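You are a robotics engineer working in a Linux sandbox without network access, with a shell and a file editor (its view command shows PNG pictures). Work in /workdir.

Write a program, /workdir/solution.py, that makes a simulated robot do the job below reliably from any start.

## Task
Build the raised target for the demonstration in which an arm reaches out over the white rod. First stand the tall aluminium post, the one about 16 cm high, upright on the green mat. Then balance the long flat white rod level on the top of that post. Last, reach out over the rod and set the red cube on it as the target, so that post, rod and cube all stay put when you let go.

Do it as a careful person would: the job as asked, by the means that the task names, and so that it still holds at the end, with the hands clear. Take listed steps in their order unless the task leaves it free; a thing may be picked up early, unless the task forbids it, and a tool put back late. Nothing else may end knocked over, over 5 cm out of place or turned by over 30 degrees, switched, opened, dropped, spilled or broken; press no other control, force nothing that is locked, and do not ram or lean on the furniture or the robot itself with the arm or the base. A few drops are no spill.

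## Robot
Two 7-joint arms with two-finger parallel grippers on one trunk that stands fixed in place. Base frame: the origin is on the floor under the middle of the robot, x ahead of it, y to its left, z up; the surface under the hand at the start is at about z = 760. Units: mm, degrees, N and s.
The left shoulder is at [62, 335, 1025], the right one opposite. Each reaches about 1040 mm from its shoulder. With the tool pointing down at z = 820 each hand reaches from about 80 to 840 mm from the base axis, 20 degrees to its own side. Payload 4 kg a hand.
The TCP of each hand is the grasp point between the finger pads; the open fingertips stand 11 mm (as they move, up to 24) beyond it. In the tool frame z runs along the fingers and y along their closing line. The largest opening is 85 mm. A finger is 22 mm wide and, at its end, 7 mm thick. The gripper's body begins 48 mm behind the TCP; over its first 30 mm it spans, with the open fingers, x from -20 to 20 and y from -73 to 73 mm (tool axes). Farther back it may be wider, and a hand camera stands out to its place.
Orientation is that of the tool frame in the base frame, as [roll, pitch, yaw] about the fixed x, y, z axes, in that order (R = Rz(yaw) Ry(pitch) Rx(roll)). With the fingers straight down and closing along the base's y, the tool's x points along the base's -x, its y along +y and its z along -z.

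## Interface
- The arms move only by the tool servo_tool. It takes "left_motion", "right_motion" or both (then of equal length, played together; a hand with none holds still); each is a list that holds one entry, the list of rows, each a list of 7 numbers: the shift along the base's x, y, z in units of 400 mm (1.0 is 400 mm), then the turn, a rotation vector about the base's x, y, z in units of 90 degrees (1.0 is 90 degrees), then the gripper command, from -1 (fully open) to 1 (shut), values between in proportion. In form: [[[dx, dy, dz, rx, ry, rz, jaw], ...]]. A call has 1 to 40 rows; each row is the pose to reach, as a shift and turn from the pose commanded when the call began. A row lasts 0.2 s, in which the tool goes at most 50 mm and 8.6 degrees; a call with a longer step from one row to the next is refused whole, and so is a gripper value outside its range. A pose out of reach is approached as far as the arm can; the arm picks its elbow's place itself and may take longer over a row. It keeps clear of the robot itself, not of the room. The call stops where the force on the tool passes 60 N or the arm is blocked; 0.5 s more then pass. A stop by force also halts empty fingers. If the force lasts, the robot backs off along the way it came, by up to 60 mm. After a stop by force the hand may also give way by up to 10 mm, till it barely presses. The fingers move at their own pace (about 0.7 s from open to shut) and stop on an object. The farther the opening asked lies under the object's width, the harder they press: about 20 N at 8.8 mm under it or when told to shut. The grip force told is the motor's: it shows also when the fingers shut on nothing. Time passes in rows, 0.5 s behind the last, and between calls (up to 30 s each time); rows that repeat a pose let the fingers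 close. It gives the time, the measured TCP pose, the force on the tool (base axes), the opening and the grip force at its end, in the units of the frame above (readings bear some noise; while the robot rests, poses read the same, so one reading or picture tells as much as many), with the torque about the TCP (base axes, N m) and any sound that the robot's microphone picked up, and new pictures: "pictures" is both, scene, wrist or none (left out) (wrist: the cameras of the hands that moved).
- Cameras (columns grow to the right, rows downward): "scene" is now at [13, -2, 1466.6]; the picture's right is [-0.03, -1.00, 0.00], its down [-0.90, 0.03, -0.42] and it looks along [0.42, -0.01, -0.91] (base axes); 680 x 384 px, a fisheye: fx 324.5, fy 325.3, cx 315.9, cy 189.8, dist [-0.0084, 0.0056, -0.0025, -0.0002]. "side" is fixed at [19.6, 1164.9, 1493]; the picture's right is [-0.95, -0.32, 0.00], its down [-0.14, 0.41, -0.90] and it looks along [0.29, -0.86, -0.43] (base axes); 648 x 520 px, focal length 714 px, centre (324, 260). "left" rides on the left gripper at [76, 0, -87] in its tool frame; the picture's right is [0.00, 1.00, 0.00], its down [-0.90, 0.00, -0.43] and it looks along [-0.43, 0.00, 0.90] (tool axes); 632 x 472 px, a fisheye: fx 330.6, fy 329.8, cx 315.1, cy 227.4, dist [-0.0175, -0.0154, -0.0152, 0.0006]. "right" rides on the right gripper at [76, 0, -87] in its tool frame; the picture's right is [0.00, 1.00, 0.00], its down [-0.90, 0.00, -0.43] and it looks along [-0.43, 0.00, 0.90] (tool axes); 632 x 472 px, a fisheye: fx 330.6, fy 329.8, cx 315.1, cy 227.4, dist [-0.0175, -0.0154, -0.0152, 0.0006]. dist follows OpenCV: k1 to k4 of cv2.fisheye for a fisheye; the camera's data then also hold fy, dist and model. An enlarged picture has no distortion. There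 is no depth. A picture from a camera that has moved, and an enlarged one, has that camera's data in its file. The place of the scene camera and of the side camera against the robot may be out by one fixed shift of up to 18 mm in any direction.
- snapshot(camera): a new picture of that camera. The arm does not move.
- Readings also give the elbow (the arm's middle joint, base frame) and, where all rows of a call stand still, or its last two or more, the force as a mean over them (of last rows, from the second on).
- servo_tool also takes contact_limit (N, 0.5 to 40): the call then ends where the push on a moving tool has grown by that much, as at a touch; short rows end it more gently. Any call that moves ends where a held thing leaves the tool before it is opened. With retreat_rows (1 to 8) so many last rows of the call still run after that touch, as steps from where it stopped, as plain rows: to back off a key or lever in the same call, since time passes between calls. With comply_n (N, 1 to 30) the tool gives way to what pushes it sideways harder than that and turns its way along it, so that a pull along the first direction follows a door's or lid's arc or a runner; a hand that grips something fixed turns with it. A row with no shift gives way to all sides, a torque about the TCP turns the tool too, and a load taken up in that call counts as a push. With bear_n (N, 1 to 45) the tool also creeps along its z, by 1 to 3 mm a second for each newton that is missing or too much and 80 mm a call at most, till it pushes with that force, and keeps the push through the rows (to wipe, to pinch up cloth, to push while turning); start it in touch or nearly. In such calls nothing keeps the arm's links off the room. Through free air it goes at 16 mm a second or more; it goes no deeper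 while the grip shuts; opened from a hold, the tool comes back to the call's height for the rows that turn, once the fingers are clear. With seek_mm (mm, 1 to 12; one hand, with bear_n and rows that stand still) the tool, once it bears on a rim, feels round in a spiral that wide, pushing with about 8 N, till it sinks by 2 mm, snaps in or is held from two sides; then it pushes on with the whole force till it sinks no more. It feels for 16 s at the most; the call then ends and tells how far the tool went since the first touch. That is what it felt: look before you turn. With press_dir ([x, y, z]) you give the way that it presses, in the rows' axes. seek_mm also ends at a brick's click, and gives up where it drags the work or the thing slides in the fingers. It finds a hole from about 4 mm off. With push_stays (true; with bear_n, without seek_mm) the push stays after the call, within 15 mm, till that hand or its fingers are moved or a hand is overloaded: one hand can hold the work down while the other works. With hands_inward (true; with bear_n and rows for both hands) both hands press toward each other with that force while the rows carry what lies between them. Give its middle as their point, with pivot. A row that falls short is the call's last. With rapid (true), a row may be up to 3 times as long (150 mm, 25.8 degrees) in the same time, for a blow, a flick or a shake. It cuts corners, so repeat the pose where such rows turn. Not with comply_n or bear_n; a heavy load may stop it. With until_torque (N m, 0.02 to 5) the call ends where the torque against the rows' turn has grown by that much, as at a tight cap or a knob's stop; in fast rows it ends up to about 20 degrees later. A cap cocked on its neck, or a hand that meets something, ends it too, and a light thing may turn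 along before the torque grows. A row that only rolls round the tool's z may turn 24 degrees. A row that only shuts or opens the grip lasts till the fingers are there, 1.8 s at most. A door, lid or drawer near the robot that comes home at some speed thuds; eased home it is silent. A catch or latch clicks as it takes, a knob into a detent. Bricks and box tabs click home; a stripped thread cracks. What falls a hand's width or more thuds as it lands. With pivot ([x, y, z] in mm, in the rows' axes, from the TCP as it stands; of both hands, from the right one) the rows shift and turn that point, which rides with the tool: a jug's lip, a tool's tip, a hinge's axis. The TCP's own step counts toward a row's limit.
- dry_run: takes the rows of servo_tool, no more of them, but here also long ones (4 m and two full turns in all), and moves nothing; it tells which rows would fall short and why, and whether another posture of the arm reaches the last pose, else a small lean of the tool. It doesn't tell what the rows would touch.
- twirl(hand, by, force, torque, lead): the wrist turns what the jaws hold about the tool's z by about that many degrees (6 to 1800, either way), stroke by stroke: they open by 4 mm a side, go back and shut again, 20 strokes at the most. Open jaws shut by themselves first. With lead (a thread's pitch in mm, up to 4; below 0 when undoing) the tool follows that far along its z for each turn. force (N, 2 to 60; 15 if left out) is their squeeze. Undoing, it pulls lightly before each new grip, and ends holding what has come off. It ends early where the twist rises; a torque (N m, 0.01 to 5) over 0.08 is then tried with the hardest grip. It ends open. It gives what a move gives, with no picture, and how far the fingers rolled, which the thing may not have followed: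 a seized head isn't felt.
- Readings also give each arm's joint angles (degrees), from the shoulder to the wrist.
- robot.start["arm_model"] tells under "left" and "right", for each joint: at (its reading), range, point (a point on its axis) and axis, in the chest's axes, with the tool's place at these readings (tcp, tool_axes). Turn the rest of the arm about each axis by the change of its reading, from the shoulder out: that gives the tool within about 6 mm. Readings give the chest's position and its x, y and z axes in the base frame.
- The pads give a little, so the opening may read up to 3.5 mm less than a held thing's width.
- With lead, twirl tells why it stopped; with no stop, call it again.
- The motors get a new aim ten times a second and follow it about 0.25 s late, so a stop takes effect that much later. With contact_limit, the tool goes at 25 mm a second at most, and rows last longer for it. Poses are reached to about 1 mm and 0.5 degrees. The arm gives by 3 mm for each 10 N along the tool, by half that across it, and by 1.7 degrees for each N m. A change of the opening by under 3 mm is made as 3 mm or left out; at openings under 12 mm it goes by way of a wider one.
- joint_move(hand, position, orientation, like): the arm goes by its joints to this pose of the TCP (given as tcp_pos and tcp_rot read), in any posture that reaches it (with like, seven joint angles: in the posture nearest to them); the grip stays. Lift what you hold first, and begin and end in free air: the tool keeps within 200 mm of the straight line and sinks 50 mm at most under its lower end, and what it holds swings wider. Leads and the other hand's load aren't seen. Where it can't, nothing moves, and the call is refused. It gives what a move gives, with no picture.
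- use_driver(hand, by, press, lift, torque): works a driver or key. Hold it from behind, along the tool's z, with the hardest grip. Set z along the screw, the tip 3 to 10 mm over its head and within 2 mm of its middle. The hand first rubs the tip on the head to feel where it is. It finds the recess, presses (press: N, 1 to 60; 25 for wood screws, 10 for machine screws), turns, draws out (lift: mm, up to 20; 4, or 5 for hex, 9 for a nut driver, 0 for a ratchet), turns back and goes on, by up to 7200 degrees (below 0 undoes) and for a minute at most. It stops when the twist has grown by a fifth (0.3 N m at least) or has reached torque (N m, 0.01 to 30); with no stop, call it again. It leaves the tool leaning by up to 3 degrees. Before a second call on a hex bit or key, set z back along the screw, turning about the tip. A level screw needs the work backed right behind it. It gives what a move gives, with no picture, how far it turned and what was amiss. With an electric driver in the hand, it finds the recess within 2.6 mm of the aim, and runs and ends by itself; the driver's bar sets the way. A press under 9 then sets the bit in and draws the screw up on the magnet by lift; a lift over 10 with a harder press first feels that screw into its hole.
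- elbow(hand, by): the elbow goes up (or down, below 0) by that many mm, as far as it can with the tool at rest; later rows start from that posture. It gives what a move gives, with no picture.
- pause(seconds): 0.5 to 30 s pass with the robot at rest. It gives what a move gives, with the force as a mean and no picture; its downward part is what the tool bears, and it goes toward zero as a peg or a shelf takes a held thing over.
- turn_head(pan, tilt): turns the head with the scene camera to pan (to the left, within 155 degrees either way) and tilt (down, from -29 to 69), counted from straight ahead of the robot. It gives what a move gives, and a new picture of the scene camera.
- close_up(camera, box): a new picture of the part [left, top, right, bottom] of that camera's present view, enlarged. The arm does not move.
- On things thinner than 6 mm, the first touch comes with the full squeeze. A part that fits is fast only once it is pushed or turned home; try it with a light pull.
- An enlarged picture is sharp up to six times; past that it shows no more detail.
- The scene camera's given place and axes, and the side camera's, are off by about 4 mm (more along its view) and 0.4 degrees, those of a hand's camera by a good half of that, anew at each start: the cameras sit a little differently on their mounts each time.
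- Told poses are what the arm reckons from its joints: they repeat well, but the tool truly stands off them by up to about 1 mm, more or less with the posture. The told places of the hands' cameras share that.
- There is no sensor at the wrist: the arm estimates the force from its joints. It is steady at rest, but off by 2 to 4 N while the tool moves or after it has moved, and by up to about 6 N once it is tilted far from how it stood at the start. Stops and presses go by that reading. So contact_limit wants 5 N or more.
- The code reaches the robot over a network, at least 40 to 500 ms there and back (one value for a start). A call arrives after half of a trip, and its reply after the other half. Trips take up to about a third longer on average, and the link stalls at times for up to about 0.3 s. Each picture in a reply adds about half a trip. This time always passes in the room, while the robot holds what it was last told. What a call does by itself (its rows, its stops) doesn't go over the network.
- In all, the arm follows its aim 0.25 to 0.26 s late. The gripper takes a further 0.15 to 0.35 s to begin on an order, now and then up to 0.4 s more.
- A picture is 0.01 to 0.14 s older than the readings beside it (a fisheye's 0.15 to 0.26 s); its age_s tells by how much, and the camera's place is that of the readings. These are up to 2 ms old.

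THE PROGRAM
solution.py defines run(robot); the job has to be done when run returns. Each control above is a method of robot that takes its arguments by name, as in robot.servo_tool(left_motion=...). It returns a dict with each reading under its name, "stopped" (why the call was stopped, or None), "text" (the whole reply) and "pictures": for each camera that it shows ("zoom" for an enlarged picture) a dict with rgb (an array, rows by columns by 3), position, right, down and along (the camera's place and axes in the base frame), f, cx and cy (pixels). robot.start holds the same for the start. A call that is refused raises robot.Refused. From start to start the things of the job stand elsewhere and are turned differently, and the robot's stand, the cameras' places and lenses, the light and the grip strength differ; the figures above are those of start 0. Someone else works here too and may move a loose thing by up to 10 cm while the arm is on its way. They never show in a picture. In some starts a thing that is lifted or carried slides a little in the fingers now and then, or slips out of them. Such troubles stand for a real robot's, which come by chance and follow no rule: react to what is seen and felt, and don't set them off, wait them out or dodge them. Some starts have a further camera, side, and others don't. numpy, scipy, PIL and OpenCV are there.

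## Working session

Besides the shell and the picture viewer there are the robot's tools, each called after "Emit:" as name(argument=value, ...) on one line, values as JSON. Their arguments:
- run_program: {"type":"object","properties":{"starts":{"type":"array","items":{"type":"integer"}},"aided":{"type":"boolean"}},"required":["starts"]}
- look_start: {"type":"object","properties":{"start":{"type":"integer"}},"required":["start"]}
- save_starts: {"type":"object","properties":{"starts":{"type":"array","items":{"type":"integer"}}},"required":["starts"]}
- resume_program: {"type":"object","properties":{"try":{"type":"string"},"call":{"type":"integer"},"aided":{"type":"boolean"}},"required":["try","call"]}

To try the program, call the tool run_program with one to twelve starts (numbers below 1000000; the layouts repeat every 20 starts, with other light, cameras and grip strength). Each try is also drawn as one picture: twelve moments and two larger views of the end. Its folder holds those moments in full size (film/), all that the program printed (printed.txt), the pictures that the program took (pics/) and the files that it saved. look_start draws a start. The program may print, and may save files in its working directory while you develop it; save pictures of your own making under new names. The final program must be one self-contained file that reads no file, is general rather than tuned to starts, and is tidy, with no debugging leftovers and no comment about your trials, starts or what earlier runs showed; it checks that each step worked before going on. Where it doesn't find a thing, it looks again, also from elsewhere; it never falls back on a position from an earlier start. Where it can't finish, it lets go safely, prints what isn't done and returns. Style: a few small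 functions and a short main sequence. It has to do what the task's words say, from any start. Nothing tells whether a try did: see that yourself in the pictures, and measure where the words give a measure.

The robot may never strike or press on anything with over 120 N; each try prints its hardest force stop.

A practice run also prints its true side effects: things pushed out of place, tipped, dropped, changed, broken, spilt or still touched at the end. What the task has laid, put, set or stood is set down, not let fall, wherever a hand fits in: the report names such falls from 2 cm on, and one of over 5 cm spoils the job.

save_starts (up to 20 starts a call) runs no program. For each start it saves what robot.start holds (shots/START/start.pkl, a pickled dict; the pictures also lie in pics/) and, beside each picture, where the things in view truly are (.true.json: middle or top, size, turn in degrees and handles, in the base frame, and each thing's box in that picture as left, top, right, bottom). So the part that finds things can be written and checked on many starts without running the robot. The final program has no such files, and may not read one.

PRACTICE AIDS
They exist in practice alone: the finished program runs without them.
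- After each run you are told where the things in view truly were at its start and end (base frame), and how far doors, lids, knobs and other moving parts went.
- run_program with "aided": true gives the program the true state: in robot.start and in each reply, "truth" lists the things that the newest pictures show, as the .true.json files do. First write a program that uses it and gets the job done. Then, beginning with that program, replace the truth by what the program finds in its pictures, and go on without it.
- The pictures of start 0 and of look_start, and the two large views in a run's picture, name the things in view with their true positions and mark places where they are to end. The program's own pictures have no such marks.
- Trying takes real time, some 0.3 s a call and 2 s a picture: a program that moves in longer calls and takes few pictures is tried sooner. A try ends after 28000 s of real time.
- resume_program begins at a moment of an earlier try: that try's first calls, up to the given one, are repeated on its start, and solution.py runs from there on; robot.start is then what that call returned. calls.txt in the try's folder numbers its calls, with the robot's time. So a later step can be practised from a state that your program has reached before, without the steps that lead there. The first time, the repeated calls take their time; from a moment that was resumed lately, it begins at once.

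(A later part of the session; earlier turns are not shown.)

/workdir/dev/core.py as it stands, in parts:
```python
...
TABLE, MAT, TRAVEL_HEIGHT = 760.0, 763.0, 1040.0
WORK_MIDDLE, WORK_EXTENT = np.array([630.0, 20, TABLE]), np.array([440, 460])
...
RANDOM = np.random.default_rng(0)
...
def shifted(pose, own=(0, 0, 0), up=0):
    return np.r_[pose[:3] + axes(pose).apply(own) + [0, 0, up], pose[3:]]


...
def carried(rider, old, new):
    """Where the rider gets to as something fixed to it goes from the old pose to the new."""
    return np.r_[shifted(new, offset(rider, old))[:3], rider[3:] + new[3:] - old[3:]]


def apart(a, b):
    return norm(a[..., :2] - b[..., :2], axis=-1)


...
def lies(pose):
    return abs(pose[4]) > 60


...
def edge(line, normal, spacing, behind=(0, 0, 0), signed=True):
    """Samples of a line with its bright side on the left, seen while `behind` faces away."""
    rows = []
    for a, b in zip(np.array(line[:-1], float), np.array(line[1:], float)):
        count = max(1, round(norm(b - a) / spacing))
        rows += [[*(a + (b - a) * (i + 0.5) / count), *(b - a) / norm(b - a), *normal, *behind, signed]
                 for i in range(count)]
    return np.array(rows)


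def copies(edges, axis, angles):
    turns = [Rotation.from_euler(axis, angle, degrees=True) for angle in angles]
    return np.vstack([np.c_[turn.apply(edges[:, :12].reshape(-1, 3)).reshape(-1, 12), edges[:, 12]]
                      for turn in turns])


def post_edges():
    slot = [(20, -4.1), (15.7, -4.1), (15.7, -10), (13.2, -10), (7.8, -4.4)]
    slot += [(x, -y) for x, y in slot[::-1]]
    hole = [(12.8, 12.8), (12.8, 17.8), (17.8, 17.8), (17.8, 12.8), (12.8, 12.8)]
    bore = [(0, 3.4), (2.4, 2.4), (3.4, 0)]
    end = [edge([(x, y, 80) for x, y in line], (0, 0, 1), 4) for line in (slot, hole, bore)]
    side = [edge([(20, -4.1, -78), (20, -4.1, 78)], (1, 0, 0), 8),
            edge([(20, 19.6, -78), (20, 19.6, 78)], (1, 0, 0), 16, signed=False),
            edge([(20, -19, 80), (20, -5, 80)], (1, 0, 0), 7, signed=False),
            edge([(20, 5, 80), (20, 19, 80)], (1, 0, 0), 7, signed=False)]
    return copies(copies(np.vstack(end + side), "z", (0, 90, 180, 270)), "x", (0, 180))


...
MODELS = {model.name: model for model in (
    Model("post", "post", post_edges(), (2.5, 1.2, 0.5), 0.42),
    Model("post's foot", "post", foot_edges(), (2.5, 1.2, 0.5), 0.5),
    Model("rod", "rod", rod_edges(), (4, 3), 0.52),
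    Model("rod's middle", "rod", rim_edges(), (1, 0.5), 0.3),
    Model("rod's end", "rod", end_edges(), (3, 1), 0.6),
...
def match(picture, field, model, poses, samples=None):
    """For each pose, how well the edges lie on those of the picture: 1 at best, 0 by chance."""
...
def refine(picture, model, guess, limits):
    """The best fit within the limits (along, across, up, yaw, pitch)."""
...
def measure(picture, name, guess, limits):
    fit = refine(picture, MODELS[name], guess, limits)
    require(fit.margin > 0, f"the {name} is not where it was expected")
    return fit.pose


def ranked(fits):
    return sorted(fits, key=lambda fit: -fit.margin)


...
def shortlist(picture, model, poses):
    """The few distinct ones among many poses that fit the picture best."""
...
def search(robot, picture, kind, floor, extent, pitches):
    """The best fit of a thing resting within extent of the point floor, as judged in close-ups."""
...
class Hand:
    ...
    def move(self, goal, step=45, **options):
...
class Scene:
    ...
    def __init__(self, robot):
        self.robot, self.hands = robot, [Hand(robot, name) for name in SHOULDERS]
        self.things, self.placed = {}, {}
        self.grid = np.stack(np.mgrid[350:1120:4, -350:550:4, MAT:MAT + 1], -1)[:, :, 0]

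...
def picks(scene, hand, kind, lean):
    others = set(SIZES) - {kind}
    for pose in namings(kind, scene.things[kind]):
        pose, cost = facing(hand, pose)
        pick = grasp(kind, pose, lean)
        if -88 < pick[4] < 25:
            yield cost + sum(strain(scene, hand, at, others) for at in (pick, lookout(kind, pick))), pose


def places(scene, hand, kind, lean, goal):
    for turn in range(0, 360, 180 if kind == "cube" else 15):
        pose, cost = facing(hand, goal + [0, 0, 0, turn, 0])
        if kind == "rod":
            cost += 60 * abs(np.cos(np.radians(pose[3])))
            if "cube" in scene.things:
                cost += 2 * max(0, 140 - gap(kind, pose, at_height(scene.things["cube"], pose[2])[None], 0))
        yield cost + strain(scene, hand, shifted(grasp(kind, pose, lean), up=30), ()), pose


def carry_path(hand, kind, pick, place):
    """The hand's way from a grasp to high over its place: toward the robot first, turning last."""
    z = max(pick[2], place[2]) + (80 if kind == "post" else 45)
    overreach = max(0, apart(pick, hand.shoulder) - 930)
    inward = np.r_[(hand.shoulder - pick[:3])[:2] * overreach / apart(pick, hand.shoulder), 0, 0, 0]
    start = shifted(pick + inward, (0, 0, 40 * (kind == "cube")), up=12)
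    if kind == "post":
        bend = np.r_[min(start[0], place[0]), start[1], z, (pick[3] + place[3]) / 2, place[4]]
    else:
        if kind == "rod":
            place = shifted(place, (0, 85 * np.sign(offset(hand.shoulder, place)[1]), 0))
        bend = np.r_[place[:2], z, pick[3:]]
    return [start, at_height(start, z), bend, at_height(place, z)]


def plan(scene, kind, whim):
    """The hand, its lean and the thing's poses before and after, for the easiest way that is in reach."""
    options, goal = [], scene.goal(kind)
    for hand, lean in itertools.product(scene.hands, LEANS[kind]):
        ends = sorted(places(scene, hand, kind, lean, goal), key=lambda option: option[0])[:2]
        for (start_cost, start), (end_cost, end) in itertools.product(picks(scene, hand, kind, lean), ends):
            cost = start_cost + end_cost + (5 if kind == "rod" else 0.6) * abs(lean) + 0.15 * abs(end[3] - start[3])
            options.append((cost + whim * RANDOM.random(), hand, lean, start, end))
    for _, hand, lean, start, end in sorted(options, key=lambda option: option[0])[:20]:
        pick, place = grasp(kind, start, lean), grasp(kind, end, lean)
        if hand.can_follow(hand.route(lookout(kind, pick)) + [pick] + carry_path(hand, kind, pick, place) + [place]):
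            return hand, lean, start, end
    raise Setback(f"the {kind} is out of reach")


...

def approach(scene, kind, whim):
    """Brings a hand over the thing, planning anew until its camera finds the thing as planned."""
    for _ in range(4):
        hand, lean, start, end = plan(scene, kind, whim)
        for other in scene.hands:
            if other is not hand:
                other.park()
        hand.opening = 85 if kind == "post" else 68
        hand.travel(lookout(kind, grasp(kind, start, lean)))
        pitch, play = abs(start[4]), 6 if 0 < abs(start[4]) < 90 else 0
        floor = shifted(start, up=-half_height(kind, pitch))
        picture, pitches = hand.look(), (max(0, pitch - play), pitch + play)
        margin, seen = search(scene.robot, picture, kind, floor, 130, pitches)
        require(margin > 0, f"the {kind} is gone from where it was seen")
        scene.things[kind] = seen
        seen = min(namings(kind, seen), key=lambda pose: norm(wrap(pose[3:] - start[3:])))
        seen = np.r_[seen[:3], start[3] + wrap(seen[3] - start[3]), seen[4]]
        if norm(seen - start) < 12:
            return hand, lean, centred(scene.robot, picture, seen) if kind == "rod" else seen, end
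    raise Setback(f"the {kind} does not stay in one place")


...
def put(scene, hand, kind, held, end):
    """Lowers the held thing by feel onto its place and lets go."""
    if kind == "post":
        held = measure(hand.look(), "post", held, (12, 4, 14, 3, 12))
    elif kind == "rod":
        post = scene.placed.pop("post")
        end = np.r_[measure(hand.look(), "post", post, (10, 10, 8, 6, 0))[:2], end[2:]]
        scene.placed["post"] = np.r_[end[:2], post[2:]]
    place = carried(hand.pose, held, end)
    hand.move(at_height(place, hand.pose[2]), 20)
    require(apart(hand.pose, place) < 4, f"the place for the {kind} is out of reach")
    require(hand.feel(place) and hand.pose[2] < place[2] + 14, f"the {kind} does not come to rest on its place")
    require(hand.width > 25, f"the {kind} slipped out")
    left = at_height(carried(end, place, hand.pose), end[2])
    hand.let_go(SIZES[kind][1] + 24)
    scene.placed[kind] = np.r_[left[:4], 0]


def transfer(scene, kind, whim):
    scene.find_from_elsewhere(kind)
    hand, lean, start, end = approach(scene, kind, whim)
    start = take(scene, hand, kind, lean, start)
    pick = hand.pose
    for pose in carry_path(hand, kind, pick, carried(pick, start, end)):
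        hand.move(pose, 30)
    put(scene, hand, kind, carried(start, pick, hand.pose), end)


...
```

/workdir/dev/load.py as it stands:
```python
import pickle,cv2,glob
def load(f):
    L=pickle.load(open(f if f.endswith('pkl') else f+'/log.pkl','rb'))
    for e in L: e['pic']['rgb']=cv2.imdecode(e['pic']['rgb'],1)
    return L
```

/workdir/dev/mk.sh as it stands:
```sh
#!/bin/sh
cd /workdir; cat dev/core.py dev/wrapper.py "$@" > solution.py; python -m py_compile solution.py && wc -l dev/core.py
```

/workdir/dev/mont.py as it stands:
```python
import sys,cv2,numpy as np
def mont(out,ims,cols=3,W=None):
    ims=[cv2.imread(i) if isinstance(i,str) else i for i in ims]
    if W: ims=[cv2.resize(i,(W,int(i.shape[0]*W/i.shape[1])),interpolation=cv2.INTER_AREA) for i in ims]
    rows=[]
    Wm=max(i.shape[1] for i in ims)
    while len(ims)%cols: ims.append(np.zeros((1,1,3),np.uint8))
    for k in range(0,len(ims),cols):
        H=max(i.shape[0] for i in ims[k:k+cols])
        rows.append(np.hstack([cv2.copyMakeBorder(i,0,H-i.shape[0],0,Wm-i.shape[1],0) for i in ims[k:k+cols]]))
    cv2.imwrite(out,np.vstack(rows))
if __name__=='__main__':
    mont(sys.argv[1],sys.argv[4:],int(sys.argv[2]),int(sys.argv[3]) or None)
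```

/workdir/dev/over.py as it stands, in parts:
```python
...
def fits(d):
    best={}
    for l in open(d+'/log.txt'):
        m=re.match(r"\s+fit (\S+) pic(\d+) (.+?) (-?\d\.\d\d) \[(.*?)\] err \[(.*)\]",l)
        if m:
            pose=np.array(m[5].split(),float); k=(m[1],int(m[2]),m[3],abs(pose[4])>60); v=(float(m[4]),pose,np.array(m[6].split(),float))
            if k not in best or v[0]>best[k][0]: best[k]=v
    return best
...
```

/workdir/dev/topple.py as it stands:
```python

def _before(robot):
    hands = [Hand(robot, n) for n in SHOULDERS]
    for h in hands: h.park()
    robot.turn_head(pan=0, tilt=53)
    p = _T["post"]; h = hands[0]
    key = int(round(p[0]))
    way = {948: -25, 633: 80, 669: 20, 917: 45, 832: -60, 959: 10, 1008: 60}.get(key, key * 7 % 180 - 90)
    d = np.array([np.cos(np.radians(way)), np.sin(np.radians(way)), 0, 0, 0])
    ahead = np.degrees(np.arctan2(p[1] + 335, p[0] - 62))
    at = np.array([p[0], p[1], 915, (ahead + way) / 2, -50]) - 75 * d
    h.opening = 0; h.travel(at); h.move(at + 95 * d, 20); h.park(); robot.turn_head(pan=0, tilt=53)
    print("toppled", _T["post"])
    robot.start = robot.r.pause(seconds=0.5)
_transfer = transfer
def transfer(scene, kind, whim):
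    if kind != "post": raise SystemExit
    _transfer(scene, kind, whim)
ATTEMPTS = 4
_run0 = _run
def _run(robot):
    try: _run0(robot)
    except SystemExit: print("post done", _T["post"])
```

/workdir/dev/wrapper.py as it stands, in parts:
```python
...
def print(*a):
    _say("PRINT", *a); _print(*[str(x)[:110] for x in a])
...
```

View /workdir/dev/a.png

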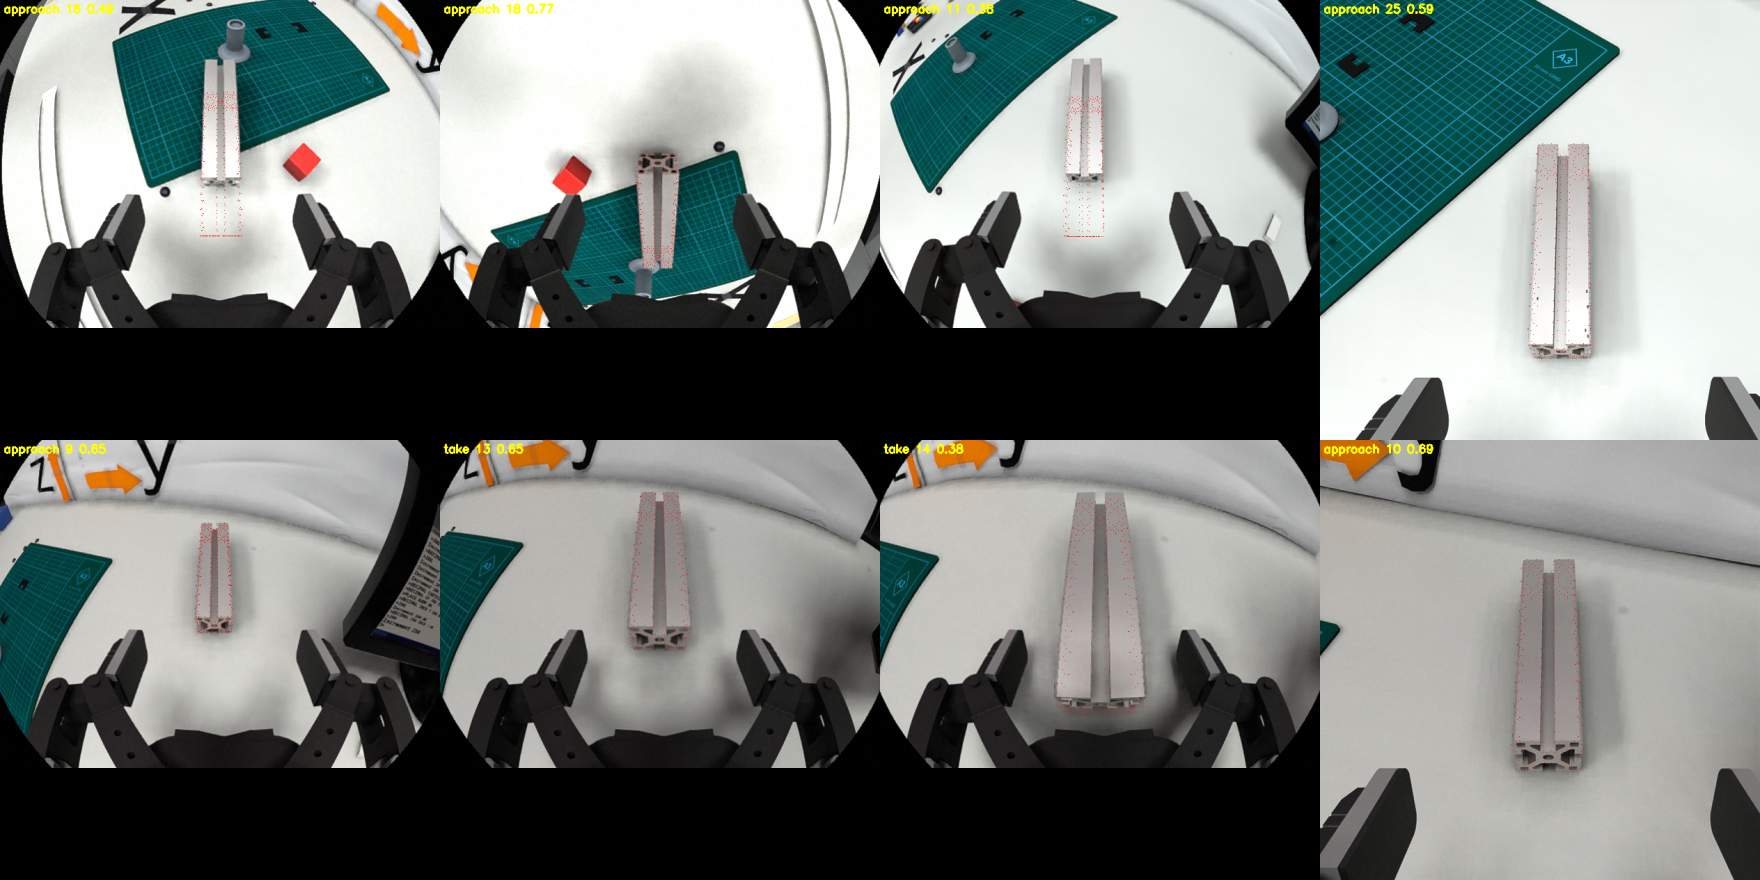

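```bash
cd /workdir && cat > dev/t10.py <<'E'
import sys,glob,pickle,os; sys.path.insert(0,'dev')
import core
from core import *
from load import load
from over import fits
if not os.path.exists('dev/lyset.pkl'):
    S=[]
    for d in sorted(glob.glob('runs/011*')):
        L=load(d); F=fits(d); n=collections.Counter()
        good=[v[1] for k,v in F.items() if k[2]=='post' and k[3] and norm(v[2][:3])<25]
        for i,e in enumerate(L):
            t=e['truth']['post']
            if 60<t[4]<120 and (e['tag'] in('approach','take') or (e['tag']=='survey' )) and t[2]<790:
                n[e['tag']]+=1
                if n[e['tag']]<=(1 if e['tag']=='survey' else 5): S.append((e['tag'],e['pic'],np.r_[t[:3],good[0][3],90]))
    pickle.dump(S,open('dev/lyset.pkl','wb'))
S=pickle.load(open('dev/lyset.pkl','rb'))
def variant(k,sp):
    slot = [(20, -4.1), (15.7, -4.1), (15.7, -10), (13.2, -10), (7.8, -4.4)]
    slot += [(x, -y) for x, y in slot[::-1]]
    hole = [(12.8, 12.8), (12.8, 17.8), (17.8, 17.8), (17.8, 12.8), (12.8, 12.8)]
    bore = [(0, 3.4), (2.4, 2.4), (3.4, 0)]
    end = [edge([(x, y, 80) for x, y in line], (0, 0, k), 4) for line in (slot, hole, bore)]
    side = [edge([(20, -4.1, -78), (20, -4.1, 78)], (1, 0, 0), sp[0]),
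            edge([(20, 19.6, -78), (20, 19.6, 78)], (1, 0, 0), sp[1], signed=False),
            edge([(20, -19, 80), (20, -5, 80)], (1, 0, 0), sp[2], signed=False),
            edge([(20, 5, 80), (20, 19, 80)], (1, 0, 0), sp[2], signed=False)]
    return MODELS['post']._replace(edges=copies(copies(np.vstack(end + side), "z", (0, 90, 180, 270)), "x", (0, 180)),least_score=0)
V=[(1,(8,16,7)),(.3,(8,16,4)),(.2,(8,16,4)),(.15,(6,12,3))]
for k,sp in V[int(sys.argv[1])::2]:
    m=variant(k,sp); out=[]
    for tag,p,t in S:
        if tag=='take': f=refine(p,m,t,(7,7,7,6,0))
        else:
            c=200000; ext=130 if tag=='approach' else WORK_EXTENT; mid=t if tag=='approach' else WORK_MIDDLE
            poses=np.c_[mid[:2]+ext*RANDOM.uniform(-1,1,(c,2)),np.full(c,780),RANDOM.uniform(-180,180,c),np.full(c,90)]
            f=ranked(refine(p,m,g,(20,20,20,20,0)) for g in shortlist(p,m,poses))[0]
        out.append('%s%d/%d'%(tag[0],100*f.margin,apart(f.pose,t)))
    print(k,sp,*out,flush=True)
E
python dev/t10.py 0 > dev/o.txt & sleep 20; python dev/t10.py 1; wait; cat dev/o.txt
```

```text
0.3 (8, 16, 4) s25/327 a67/2 a76/1 a66/2 a76/1 a67/2 t69/2 t81/1 s40/10 s35/12 s34/13 a65/0 a63/0 t65/0 t54/1 a66/0 a63/1 t62/0 t45/1 a66/0 t62/0 s44/17 a58/4 a57/4 a56/3 a60/3 a54/4
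0.15 (6, 12, 3) s35/10 a74/2 a77/1 a74/2 a76/1 a75/2 t74/2 t79/1 s45/8 s40/5 s39/16 a66/0 a63/0 t65/0 t49/1 a67/0 a64/1 t62/0 t48/1 a67/0 t61/0 s50/17 a64/4 a58/6 a62/4 a63/3 a61/4
1 (8, 16, 7) s30/301 a49/60 a76/1 a51/54 a76/1 a50/2 t52/2 t82/1 s41/6 s38/10 s37/25 a64/0 a62/5 t64/0 t38/3 a65/0 a62/1 t62/0 t38/3 a65/0 t62/0 s42/12 a46/4 a44/4 a41/58 a57/5 a41/63
0.2 (8, 16, 4) s34/10 a71/2 a76/1 a70/2 a76/1 a71/2 t72/2 t81/1 s43/10 s26/35 s37/10 a66/0 a64/0 t64/0 t57/1 a67/0 a64/1 t62/0 t47/1 a66/0 t62/0 s47/18 a60/4 a60/4 a55/3 a62/3 a59/3
```

```bash
cd /workdir && python - <<'E'
s=open('dev/core.py').read()
def sub(a,b,cnt=1):
    global s
    assert s.count(a)>=1,a
    s=s.replace(a,b,cnt)
sub('''    """Samples of a line with its bright side on the left, seen while `behind` faces away."""''',
'''    """Samples of a line with its bright side on the left, seen while `behind` faces away.

    The shorter the normal of its face, the less the line counts when it is seen at a slant.
    """''')
sub('for x, y in line], (0, 0, 1), 4)','for x, y in line], (0, 0, 0.17), 4)')
sub('(20, -4.1, 78)], (1, 0, 0), 8)','(20, -4.1, 78)], (1, 0, 0), 6)')
sub('(1, 0, 0), 16, signed','(1, 0, 0), 12, signed')
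sub('(1, 0, 0), 7, signed','(1, 0, 0), 3, signed',2)
sub('''        self.things, self.placed = {}, {}
''','''        self.things, self.placed, self.post_foot = {}, {}, np.zeros(5)
''')
sub('''        if -88 < pick[4] < 25:
''','''        upside_down = lies(pose) and apart(shifted(pose, (0, 0, 80)), scene.post_foot) < apart(pose, scene.post_foot)
        if -88 < pick[4] < 25 and (lean < 0 or not upside_down):
''')
sub('''def places(scene, hand, kind, lean, goal):
''','''def places(scene, hand, kind, lean, goal):
    """A lean below zero fetches a fallen post that is too far off to be stood up at once."""
    if lean < 0:
        goal = np.r_[goal[:2], MAT + 20, 0, -90]
''')
sub('''            cost = start_cost + end_cost + (5 if kind == "rod" else 0.6) * abs(lean) + 0.15 * abs(end[3] - start[3])
''','''            cost = start_cost + end_cost + 0.15 * abs(end[3] - start[3])
            cost += 300 if lean < 0 else (5 if kind == "rod" else 0.6) * lean
''')
sub('''    if kind == "post":
        held = measure(''','''    if kind == "post" and not lies(end):
        held = measure(''')
sub('''    scene.placed[kind] = np.r_[left[:4], 0]
''','''    if not lies(end):
        scene.placed[kind] = np.r_[left[:4], 0]
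''')
sub('''    pick = hand.pose
    for pose in carry_path(hand, kind, pick, carried(pick, start, end)):
        hand.move(pose, 30)
''','''    pick, foot = hand.pose, scene.post_foot if lies(start) else start
    try:
        for pose in carry_path(hand, kind, pick, carried(pick, start, end)):
            hand.move(pose, 22)
    finally:
        if kind == "post":
            scene.post_foot = carried(foot, pick, hand.pose)
''')
open('dev/core.py','w').write(s)
E
cat > dev/t11.py <<'E'
import sys,pickle; sys.path.insert(0,'dev')
from core import *
C=pickle.load(open('dev/postset.pkl','rb'))
for k in sorted(C):
    if k[0][0]=='f' and 'cov' in k[3]: continue
    m=MODELS["post's foot" if 'cov' in k[3] else 'post']
    v=np.array([refine(p,m,pose,(8,8,8,6,0)).margin+m.least_score for p,pose,_ in C[k][:10]])*100
    print(' '.join(k).ljust(32),len(C[k]),np.percentile(v,[0,50,100]).astype(int),flush=True)
E
python dev/t11.py; dev/mk.sh dev/topple.py
```

```text
approa raw  TRUE                 9 [68 74 80]
approa raw  TRUE cov             4 [26 53 64]
approa raw  false                1 [20 20 20]
approa raw lying TRUE            1 [76 76 76]
approa raw lying false           16 [ 0  0 40]
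find_f raw  false                18 [23 30 33]
find_f raw lying false           18 [ 0  0 40]
find_f zoom  false               18 [15 23 27]
find_f zoom lying false          18 [0 0 0]
put raw  TRUE                    11 [58 73 83]
survey raw  TRUE                 10 [42 51 54]
survey raw  TRUE cov             18 [54 60 74]
survey raw  false                1 [24 24 24]
survey raw lying TRUE            1 [40 40 40]
survey raw lying false           18 [ 0 44 49]
survey zoom  TRUE                10 [64 72 80]
survey zoom  TRUE cov            18 [67 69 77]
survey zoom  false               1 [10 10 10]
survey zoom lying TRUE           1 [53 53 53]
survey zoom lying false          18 [ 0 38 40]
take raw  TRUE                   10 [66 75 87]
take raw lying TRUE              1 [79 79 79]
698 dev/core.py
```

Emit:
run_program(starts=[16,14,17,15], aided=true)

```text
start 16: the program ran to its end; ended at 136 s after 148 calls; force stops 0; side effects: post tipped; picture: runs/012_start16/film.png
truly, at the start (base frame, mm): aluminium profile post middle [948.0, -195.0, 840.0], turned -28.0 degrees; green grid mat middle [786.0, 110.0, 761.0], turned -90.0 degrees; white rod middle [364.0, 186.0, 764.0], turned 102.0 degrees; aluminium post top top [948.0, -195.0, 920.0], turned -30.0 degrees; red cube middle [578.0, -86.0, 775.0], turned -114.0 degrees; esc key middle [557.0, -349.0, 793.0], slid to -0.0 (shut 0.0, open 3.0); grave key middle [537.0, -359.0, 791.0], slid to -0.0 (shut 0.0, open 3.0); tab key middle [522.0, -372.0, 790.0], slid to -0.0 (shut 0.0, open 3.0); media web key middle [585.0, -340.0, 793.0], slid to -0.0 (shut 0.0, open 1.0); caps key middle [506.0, -382.0, 788.0], slid to -0.0 (shut 0.0, open 3.0); one key middle [546.0, -376.0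, 791.0], slid to -0.0 (shut 0.0, open 3.0); ctrl key middle [472.0, -397.0, 785.0], slid to -0.0 (shut 0.0, open 3.0); shift key middle [492.0, -395.0, 787.0], slid to -0.0 (shut 0.0, open 3.0); media mail key middle [594.0, -357.0, 793.0], slid to -0.0 (shut 0.0, open 1.0); letter q key middle [533.0, -393.0, 790.0], slid to -0.0 (shut 0.0, open 3.0); function one key middle [574.0, -383.0, 793.0], slid to -0.0 (shut 0.0, open 3.0)
truly, at the end (base frame, mm): aluminium profile post middle [1040.0, -245.0, 780.0], turned -29.0 degrees; green grid mat middle [786.0, 110.0, 761.0], turned -90.0 degrees; white rod middle [364.0, 186.0, 764.0], turned 102.0 degrees; aluminium post top top [1111.0, -284.0, 780.0], turned -119.0 degrees; red cube middle [578.0, -86.0, 775.0], turned -114.0 degrees; space key middle [529.0, -512.0, 785.0], slid to -0.0 (shut 0.0, open 3.0); alt key middle [494.0, -442.0, 785.0], slid to -0.0 (shut 0.0, open 3.0); letter b key middle [540.0, -491.0, 787.0], slid to -0.0 (shut 0.0, open 3.0); letter n key middle [548.0, -508.0, 787.0], slid to -0.0 (shut 0.0, open 3.0); letter v key middle [531.0, -474.0, 787.0], slid to -0.0 (shut 0.0, open 3.0); letter m key middle [557.0, -525.0, 787.0], slid to -0.0 (shut 0.0, open 3.0); right alt key middle [564.0, -582.0, 785.0], slid to -0.0 (shut 0.0, open 3.0); letter c key middle [523.0, -457.0, 787.0], slid to -0.0 (shut 0.0, open 3.0); comma key middle [565.0, -542.0, 787.0], slid to -0.0 (shut 0.0, open 3.0); fn key middle [483.0, -421.0, 785.0], slid to -0.0 (shut 0.0, open 3.0); letter x key middle [514.0, -440.0, 787.0], slid to -0.0 (shut 0.0, open 3.0)
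truly, parts that move: esc key slides from 0 (shut) to 3 (open) mm: -0 at the start, -0 to -0 on the way, -0 at the end; grave key slides from 0 (shut) to 3 (open) mm: -0 at the start, -0 to -0 on the way, -0 at the end; tab key slides from 0 (shut) to 3 (open) mm: -0 at the start, -0 to -0 on the way, -0 at the end; media web key slides from 0 (shut) to 1 (open) mm: -0 at the start, -0 to -0 on the way, -0 at the end; caps key slides from 0 (shut) to 3 (open) mm: -0 at the start, -0 to -0 on the way, -0 at the end; one key slides from 0 (shut) to 3 (open) mm: -0 at the start, -0 to -0 on the way, -0 at the end; ctrl key slides from 0 (shut) to 3 (open) mm: -0 at the start, -0 to -0 on the way, -0 at the end; shift key slides from 0 (shut) to 3 (open) mm: -0 at the start, -0 to -0 on the way, -0 at the end
toppled [1040. -245.  780.  -29.   90.]
Setback: the post is out of reach
Setback: the post is out of reach
Setback: the post is out of reach
Setback: the post is out of reach
Not in place: post, rod, cube

start 14: the program ran to its end; ended at 381 s after 177 calls; force stops 0; side effects: post tipped; picture: runs/012_start14/film.png
truly, at the start (base frame, mm): aluminium profile post middle [633.0, -143.0, 840.0], turned 66.0 degrees; green grid mat middle [786.0, 60.0, 761.0], turned -90.0 degrees; white rod middle [410.0, -60.0, 764.0], turned 89.0 degrees; aluminium post top top [633.0, -143.0, 920.0], turned 64.0 degrees; red cube middle [743.0, -137.0, 775.0], turned 19.0 degrees; paper letter x middle [648.0, 287.0, 762.0], turned -90.0 degrees; grave key middle [537.0, -409.0, 791.0], slid to -0.0 (shut 0.0, open 3.0); esc key middle [557.0, -399.0, 793.0], slid to -0.0 (shut 0.0, open 3.0); tab key middle [522.0, -422.0, 790.0], slid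 to -0.0 (shut 0.0, open 3.0); caps key middle [506.0, -432.0, 788.0], slid to -0.0 (shut 0.0, open 3.0); ctrl key middle [471.0, -447.0, 785.0], slid to -0.0 (shut 0.0, open 3.0); shift key middle [492.0, -445.0, 787.0], slid to -0.0 (shut 0.0, open 3.0); media web key middle [585.0, -390.0, 793.0], slid to -0.0 (shut 0.0, open 1.0); one key middle [546.0, -426.0, 791.0], slid to -0.0 (shut 0.0, open 3.0); grey ball stand middle [749.0, 67.0, 794.0], turned -90.0 degrees; letter q key middle [533.0, -443.0, 790.0], slid to -0.0 (shut 0.0, open 3.0)
truly, at the end (base frame, mm): aluminium profile post middle [638.0, 64.0, 783.0], turned -5.0 degrees; green grid mat middle [786.0, 60.0, 761.0], turned -90.0 degrees; white rod middle [410.0, -60.0, 764.0], turned 89.0 degrees; aluminium post top top [659.0, 141.0, 783.0], turned -15.0 degrees; red cube middle [743.0, -137.0, 775.0], turned 19.0 degrees; alt key middle [494.0, -492.0, 785.0], slid to -0.0 (shut 0.0, open 3.0); space key middle [529.0, -562.0, 785.0], slid to -0.0 (shut 0.0, open 3.0); fn key middle [483.0, -471.0, 785.0], slid to -0.0 (shut 0.0, open 3.0); letter c key middle [523.0, -507.0, 787.0], slid to -0.0 (shut 0.0, open 3.0); letter v key middle [531.0, -524.0, 787.0], slid to -0.0 (shut 0.0, open 3.0); letter x key middle [514.0, -490.0, 787.0], slid to -0.0 (shut 0.0, open 3.0); ctrl key middle [471.0, -447.0, 785.0], slid to -0.0 (shut 0.0, open 3.0); letter b key middle [540.0, -541.0, 787.0], slid to -0.0 (shut 0.0, open 3.0); letter z key middle [505.0, -473.0, 787.0], slid to -0.0 (shut 0.0, open 3.0); letter n key middle [548.0, -558.0, 787.0], slid to -0.0 (shut 0.0, open 3.0); shift key middle [492.0, -445.0, 787.0], slid to -0.0 (shut 0.0, open 3.0)
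truly, parts that move: grave key slides from 0 (shut) to 3 (open) mm: -0 at the start, -0 to -0 on the way, -0 at the end; esc key slides from 0 (shut) to 3 (open) mm: -0 at the start, -0 to -0 on the way, -0 at the end; tab key slides from 0 (shut) to 3 (open) mm: -0 at the start, -0 to -0 on the way, -0 at the end; caps key slides from 0 (shut) to 3 (open) mm: -0 at the start, -0 to -0 on the way, -0 at the end; ctrl key slides from 0 (shut) to 3 (open) mm: -0 at the start, -0 to -0 on the way, -0 at the end; shift key slides from 0 (shut) to 3 (open) mm: -0 at the start, -0 to -0 on the way, -0 at the end; media web key slides from 0 (shut) to 1 (open) mm: -0 at the start, -0 to -0 on the way, -0 at the end; one key slides from 0 (shut) to 3 (open) mm: -0 at the start, -0 to -0 on the way, -0 at the end
toppled [676. -47. 783.  44.  90.]
Setback: the post is gone from where it was seen
Setback: the post is not where it was expected
Not in place: post, rod, cube

start 17: the program ran to its end; ended at 354 s after 164 calls; force stops 0; side effects: post tipped; picture: runs/012_start17/film.png
truly, at the start (base frame, mm): aluminium profile post middle [917.0, -246.0, 840.0], turned -163.0 degrees; green grid mat middle [786.0, 110.0, 761.0], turned -90.0 degrees; white rod middle [329.0, 38.0, 764.0], turned 88.0 degrees; aluminium post top top [917.0, -246.0, 920.0], turned -165.0 degrees; red cube middle [540.0, -77.0, 775.0], turned -94.0 degrees; ctrl key middle [471.0, -397.0, 785.0], slid to -0.0 (shut 0.0, open 3.0); caps key middle [506.0, -382.0, 788.0], slid to -0.0 (shut 0.0, open 3.0); grave key middle [537.0, -359.0, 791.0], slid to -0.0 (shut 0.0, open 3.0); tab key middle [522.0, -372.0, 790.0], slid to -0.0 (shut 0.0, open 3.0);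 shift key middle [492.0, -395.0, 787.0], slid to -0.0 (shut 0.0, open 3.0); esc key middle [557.0, -349.0, 793.0], slid to -0.0 (shut 0.0, open 3.0); one key middle [546.0, -376.0, 791.0], slid to -0.0 (shut 0.0, open 3.0); letter q key middle [533.0, -393.0, 790.0], slid to -0.0 (shut 0.0, open 3.0); fn key middle [483.0, -421.0, 785.0], slid to -0.0 (shut 0.0, open 3.0); letter a key middle [518.0, -406.0, 788.0], slid to -0.0 (shut 0.0, open 3.0); media web key middle [585.0, -340.0, 793.0], slid to -0.0 (shut 0.0, open 1.0)
truly, at the end (base frame, mm): aluminium profile post middle [627.0, 182.0, 783.0], turned 143.0 degrees; green grid mat middle [786.0, 110.0, 761.0], turned -90.0 degrees; white rod middle [329.0, 38.0, 764.0], turned 88.0 degrees; aluminium post top top [696.0, 223.0, 783.0], turned 120.0 degrees; red cube middle [540.0, -77.0, 775.0], turned -94.0 degrees; space key middle [529.0, -512.0, 785.0], slid to -0.0 (shut 0.0, open 3.0); alt key middle [494.0, -442.0, 785.0], slid to -0.0 (shut 0.0, open 3.0); letter b key middle [540.0, -491.0, 787.0], slid to -0.0 (shut 0.0, open 3.0); letter n key middle [548.0, -508.0, 787.0], slid to -0.0 (shut 0.0, open 3.0); letter v key middle [531.0, -474.0, 787.0], slid to -0.0 (shut 0.0, open 3.0); letter m key middle [557.0, -525.0, 787.0], slid to -0.0 (shut 0.0, open 3.0); right alt key middle [564.0, -582.0, 785.0], slid to -0.0 (shut 0.0, open 3.0); letter c key middle [523.0, -457.0, 787.0], slid to -0.0 (shut 0.0, open 3.0); comma key middle [565.0, -542.0, 787.0], slid to -0.0 (shut 0.0, open 3.0); fn key middle [483.0, -421.0, 785.0], slid to -0.0 (shut 0.0, open 3.0); letter x key middle [514.0, -440.0, 787.0], slid to -0.0 (shut 0.0, open 3.0)
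truly, parts that move: ctrl key slides from 0 (shut) to 3 (open) mm: -0 at the start, -0 to -0 on the way, -0 at the end; caps key slides from 0 (shut) to 3 (open) mm: -0 at the start, -0 to -0 on the way, -0 at the end; grave key slides from 0 (shut) to 3 (open) mm: -0 at the start, -0 to -0 on the way, -0 at the end; tab key slides from 0 (shut) to 3 (open) mm: -0 at the start, -0 to -0 on the way, -0 at the end; shift key slides from 0 (shut) to 3 (open) mm: -0 at the start, -0 to -0 on the way, -0 at the end; esc key slides from 0 (shut) to 3 (open) mm: -0 at the start, -0 to -0 on the way, -0 at the end; one key slides from 0 (shut) to 3 (open) mm: -0 at the start, -0 to -0 on the way, -0 at the end; letter q key slides from 0 (shut) to 3 (open) mm: -0 at the start, -0 to -0 on the way, -0 at the end
toppled [1018. -214.  780. -163.   90.]
Setback: the post is not where it was expected
Setback: the post is not where it was expected
Setback: the post is not where it was expected
Not in place: post, rod, cube

start 15: the program ran to its end; ended at 256 s after 139 calls; force stops 0; side effects: post tipped; picture: runs/012_start15/film.png
truly, at the start (base frame, mm): aluminium profile post middle [832.0, -75.0, 840.0], turned 40.0 degrees; green grid mat middle [747.0, 139.0, 761.0], turned 84.0 degrees; white rod middle [388.0, 213.0, 764.0], turned 81.0 degrees; aluminium post top top [832.0, -75.0, 920.0], turned 38.0 degrees; red cube middle [547.0, -194.0, 775.0], turned 169.0 degrees; esc key middle [507.0, -299.0, 793.0], slid to -0.0 (shut 0.0, open 3.0); media web key middle [535.0, -290.0, 793.0], slid to -0.0 (shut 0.0, open 1.0); grave key middle [487.0, -309.0, 791.0], slid to -0.0 (shut 0.0, open 3.0); tab key middle [472.0, -322.0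, 790.0], slid to -0.0 (shut 0.0, open 3.0); media mail key middle [543.0, -307.0, 793.0], slid to -0.0 (shut 0.0, open 1.0); one key middle [496.0, -326.0, 791.0], slid to -0.0 (shut 0.0, open 3.0); caps key middle [456.0, -332.0, 788.0], slid to -0.0 (shut 0.0, open 3.0); function one key middle [524.0, -333.0, 793.0], slid to -0.0 (shut 0.0, open 3.0); letter q key middle [483.0, -343.0, 790.0], slid to -0.0 (shut 0.0, open 3.0); shift key middle [442.0, -345.0, 787.0], slid to -0.0 (shut 0.0, open 3.0); media find key middle [552.0, -324.0, 793.0], slid to -0.0 (shut 0.0, open 1.0)
truly, at the end (base frame, mm): aluminium profile post middle [582.0, 242.0, 783.0], turned 119.0 degrees; green grid mat middle [747.0, 139.0, 761.0], turned 84.0 degrees; white rod middle [388.0, 213.0, 764.0], turned 81.0 degrees; aluminium post top top [651.0, 281.0, 783.0], turned 119.0 degrees; red cube middle [547.0, -194.0, 775.0], turned 169.0 degrees; right alt key middle [514.0, -532.0, 785.0], slid to -0.0 (shut 0.0, open 3.0); menu key middle [525.0, -553.0, 785.0], slid to -0.0 (shut 0.0, open 3.0); space key middle [479.0, -462.0, 785.0], slid to -0.0 (shut 0.0, open 3.0); right ctrl key middle [537.0, -577.0, 785.0], slid to -0.0 (shut 0.0, open 3.0); dot key middle [524.0, -509.0, 787.0], slid to -0.0 (shut 0.0, open 3.0); comma key middle [515.0, -492.0, 787.0], slid to -0.0 (shut 0.0, open 3.0); slash key middle [532.0, -526.0, 787.0], slid to -0.0 (shut 0.0, open 3.0); letter m key middle [507.0, -475.0, 787.0], slid to -0.0 (shut 0.0, open 3.0); right shift key middle [548.0, -557.0, 787.0], slid to -0.0 (shut 0.0, open 3.0); letter n key middle [498.0, -458.0, 787.0], slid to -0.0 (shut 0.0, open 3.0); left key middle [550.0, -603.0, 785.0], slid to -0.0 (shut 0.0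, open 3.0)
truly, parts that move: esc key slides from 0 (shut) to 3 (open) mm: -0 at the start, -0 to -0 on the way, -0 at the end; media web key slides from 0 (shut) to 1 (open) mm: -0 at the start, -0 to -0 on the way, -0 at the end; grave key slides from 0 (shut) to 3 (open) mm: -0 at the start, -0 to -0 on the way, -0 at the end; tab key slides from 0 (shut) to 3 (open) mm: -0 at the start, -0 to -0 on the way, -0 at the end; media mail key slides from 0 (shut) to 1 (open) mm: -0 at the start, -0 to -0 on the way, -0 at the end; one key slides from 0 (shut) to 3 (open) mm: -0 at the start, -0 to -0 on the way, -0 at the end; caps key slides from 0 (shut) to 3 (open) mm: -0 at the start, -0 to -0 on the way, -0 at the end; function one key slides from 0 (shut) to 3 (open) mm: -0 at the start, -0 to -0 on the way, -0 at the end
toppled [ 898. -154.  780.   40.   90.]
Setback: the post is not where it was expected
Setback: the post is not where it was expected
Setback: the post is not where it was expected
Not in place: post, rod, cube
```

```bash
cd /workdir && cat > dev/tr.py <<'E'
import sys,re
d,a,b=sys.argv[1],int(sys.argv[2]),int(sys.argv[3]); pat=sys.argv[4] if len(sys.argv)>4 else 'PLAN|PRINT|TRUTH'
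best={};order=[]
for l in open('runs/'+d+'/log.txt'):
    m=re.match(r"\s+fit (approach|take|put) pic(\d+) .*? (-?\d\.\d\d) ",l)
    if m:
        if m[2] not in best: order.append(m[2]); best[m[2]]=(-9,'')
        best[m[2]]=max(best[m[2]],(float(m[3]),l.strip()))
    elif re.search(pat,l): order.append(l.strip()[:150])
for o in order[a:b]: print(re.sub(r'\.\d\b|(?<=\d)\.(?= |\])| +(?= )','',best[o][1] if o in best else o))
E
python dev/tr.py 012_start15 4 22 'PLAN|PRINT|TRUTH post|^#\d+ \S+ take'; echo; python dev/tr.py 012_start14 5 40 'PLAN|PRINT'; grep dry runs/012_start16/log.txt | sed -n 1,4p | cut -c1-170
```

```text
fit approach pic9 post 0.61 [ 901 -154 782 -49 90 ] err [ 3 -0 2 0]
fit approach pic10 post 0.67 [ 901 -155 783 -49 90 ] err [ 3 -1 3 0]
PLAN post left -45 [ 902 -156 780 -49 -90 ] [582 242 783 30 -90]
fit approach pic11 post 0.62 [ 901 -155 782 130 90 ] err [ 3 -1 2 0]
fit approach pic12 post 0.66 [ 901 -155 783 130 90 ] err [ 3 -1 3 0]
#35 73 take servo_tool left [840 -84 827] [180 -45 -50] w 85 F [-1 -0 -3] e 1151 q [ 13 73 -26 42 -1 29 38]
fit take pic13 post 0.59 [ 901 -155 783 -50 -90 ] err [ 3 -1 3 0 ]
#37 76 take servo_tool left [ 864 -111 788] [-180 -45 -50] w 85 F [-2 -1 -3] e 1084 q [ 18 82 -25 24 -1 35 37] lim
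fit take pic14 post 0.59 [ 901 -155 781 -50 -90 ] err [ 3 -1 1 0 ]
TRUTH post [ 900 -153 780 39 90]
#39 79 take servo_tool left [ 864 -110 788] [-180 -45 -50] w 40 F [-3 1 -2] e 1084 q [ 18 82 -25 24 -1 35 38]
TRUTH post [ 901 -155 793 39 90]
TRUTH post [ 903 -152 873 40 90]
TRUTH post [ 585 -119 853 79 90]
TRUTH post [581 242 863 120 90]
TRUTH post [581 243 802 119 90]
TRUTH post [581 242 783 119 90]
PLAN post left 85 [566 242 780 29 90 ] [578 242 843 45 0]

fit take pic19 post 0.79 [674 -48 781 66 -90 ] err [-1 -1 -1 22]
PLAN post right -45 [645 146 780 29 -90 ] [634 138 783 75 -90]
fit approach pic27 post 0.76 [634 147 782 29 90 ] err [-2 0 -0 -9]
fit approach pic28 post 0.75 [634 147 781 29 90 ] err [-2 0 -1 -9]
fit take pic29 post 0.75 [635 147 781 29 -90 ] err [-1 0 -1 -9]
fit take pic30 post 0.81 [635 146 781 29 -90 ] err [-1 -0 -1 -9]
PLAN post right 70 [ 493 -416 780 25 90 ] [634 -6 843 30 0]
fit approach pic55 post 0.00 [ 615 -560 784 116 90 ] err [ -20 -699 1 -8]
fit approach pic56 post 0.41 [ 614 -433 791 117 90 ] err [ -21 -572 8 -8 ]
fit approach pic57 post 0.00 [ 563 -458 784 117 90 ] err [ -72 -597 1 -8 ]
fit approach pic58 post 0.00 [ 615 -555 787 116 90 ] err [ -20 -694 4 -8]
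fit approach pic59 post 0.00 [ 466 -504 754 -63 90 ] err [-169 -643 -28 -8]
PRINT Setback: the post is gone from where it was seen
PLAN post left 70 [631 138 780 74 90 ] [634 146 843 -75 0]
fit approach pic75 post 0.76 [ 636 142 788 -105 90 ] err [ 0 3 5 39]
fit approach pic76 post 0.79 [ 636 141 787 -105 90 ] err [-0 2 4 39]
fit take pic77 post 0.00 [628 128 785 75 90 ] err [ -9 64 2 -10 ]
PRINT Setback: the post is not where it was expected
PRINT Not in place: post, rod, cube
   dry right_motion right hand would fall short: row 5 (row 5: joint 4 at its end (1 is at the shoulder); short by 10.0 mm and 0.0 degrees; another posture of the arm rea
   dry right_motion right hand would fall short: row 5 (row 5: joint 4 at its end (1 is at the shoulder); short by 10.0 mm and 0.0 degrees; another posture of the arm rea
   dry right_motion right hand would fall short: row 5, 6, 7 (row 5: joint 4 at its end (1 is at the shoulder); short by 109.0 mm and 0.0 degrees; another posture of the 
   dry right_motion right hand would fall short: row 5, 6, 7 (row 5: joint 4 at its end (1 is at the shoulder); short by 109.0 mm and 0.0 degrees; another posture of the 
```

```bash
cd /workdir && python dev/tr.py 012_start15 21 31 'PLAN|PRINT|TRUTH post|^#\d+ \S+ take'; python dev/tr.py 012_start17 8 15 'PLAN|PRINT'; grep -B8 -A1 "fit take pic77" runs/012_start14/log.txt | grep -v "fit app" | cut -c1-140
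```

```text
PLAN post left 85 [566 242 780 29 90 ] [578 242 843 45 0]
fit approach pic23 post 0.68 [ 584 243 782 -150 90 ] err [ 2 1 -0 0]
fit approach pic24 post 0.67 [ 583 243 783 -150 90 ] err [1 1 0 0]
PLAN post left 85 [582 242 780 29 90 ] [574 210 843 30 0]
fit approach pic25 post 0.68 [583 243 782 29 90 ] err [ 1 1 -0 0]
fit approach pic26 post 0.65 [583 243 783 29 90 ] err [1 1 0 0]
#70 149 take servo_tool left [624 267 842] [-180 5 30] w 85 F [1 0 0] e 1302 q [ 3 49 -3 70 0 66 -35]
fit take pic27 post 0.63 [583 243 782 29 90 ] err [ 1 1 -0 0]
#72 152 take servo_tool left [622 265 788] [-180 5 30] w 85 F [ 0 -0 -1] e 1280 q [ 3 53 -3 73 0 58 -35] lim
fit take pic28 post 0.40 [582 243 782 29 90 ] err [ 0 1 -0 0]
fit approach pic25 post 0.66 [626 182 782 30 90 ] err [ -0 0 -0 -22]
fit take pic26 post 0.59 [625 182 781 30 90 ] err [ -1 0 -1 -23 ]
fit take pic27 post 0.35 [625 182 783 29 90 ] err [ -1 0 0 -23]
PRINT Setback: the post is not where it was expected
PLAN post left 85 [625 169 780 29 90 ] [ 626 182 843 -105 0]
fit approach pic38 post 0.65 [ 625 183 782 -150 90 ] err [ -1 1 -0 -23 ]
fit approach pic39 post 0.65 [ 626 183 782 -149 90 ] err [ -1 1 -0 -22]
   TRUTH post [637.  80. 783. -22.  90.]
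#160 352.8 take servo_tool left [652.5 200.7 839.9] [180.  20.  75.] w 85.2 F [ 0.  1. -1.] e 1273 q [  4  54   3  63 -24  69 -67]  
   TRUTH post [638.  64. 783.  -5.  90.]
   fit take pic77 post 0.00 [628.9 128.  785.1  75.   90. ] err [ -9.1  64.    2.1 -10. ]
PRINT Setback: the post is not where it was expected
```

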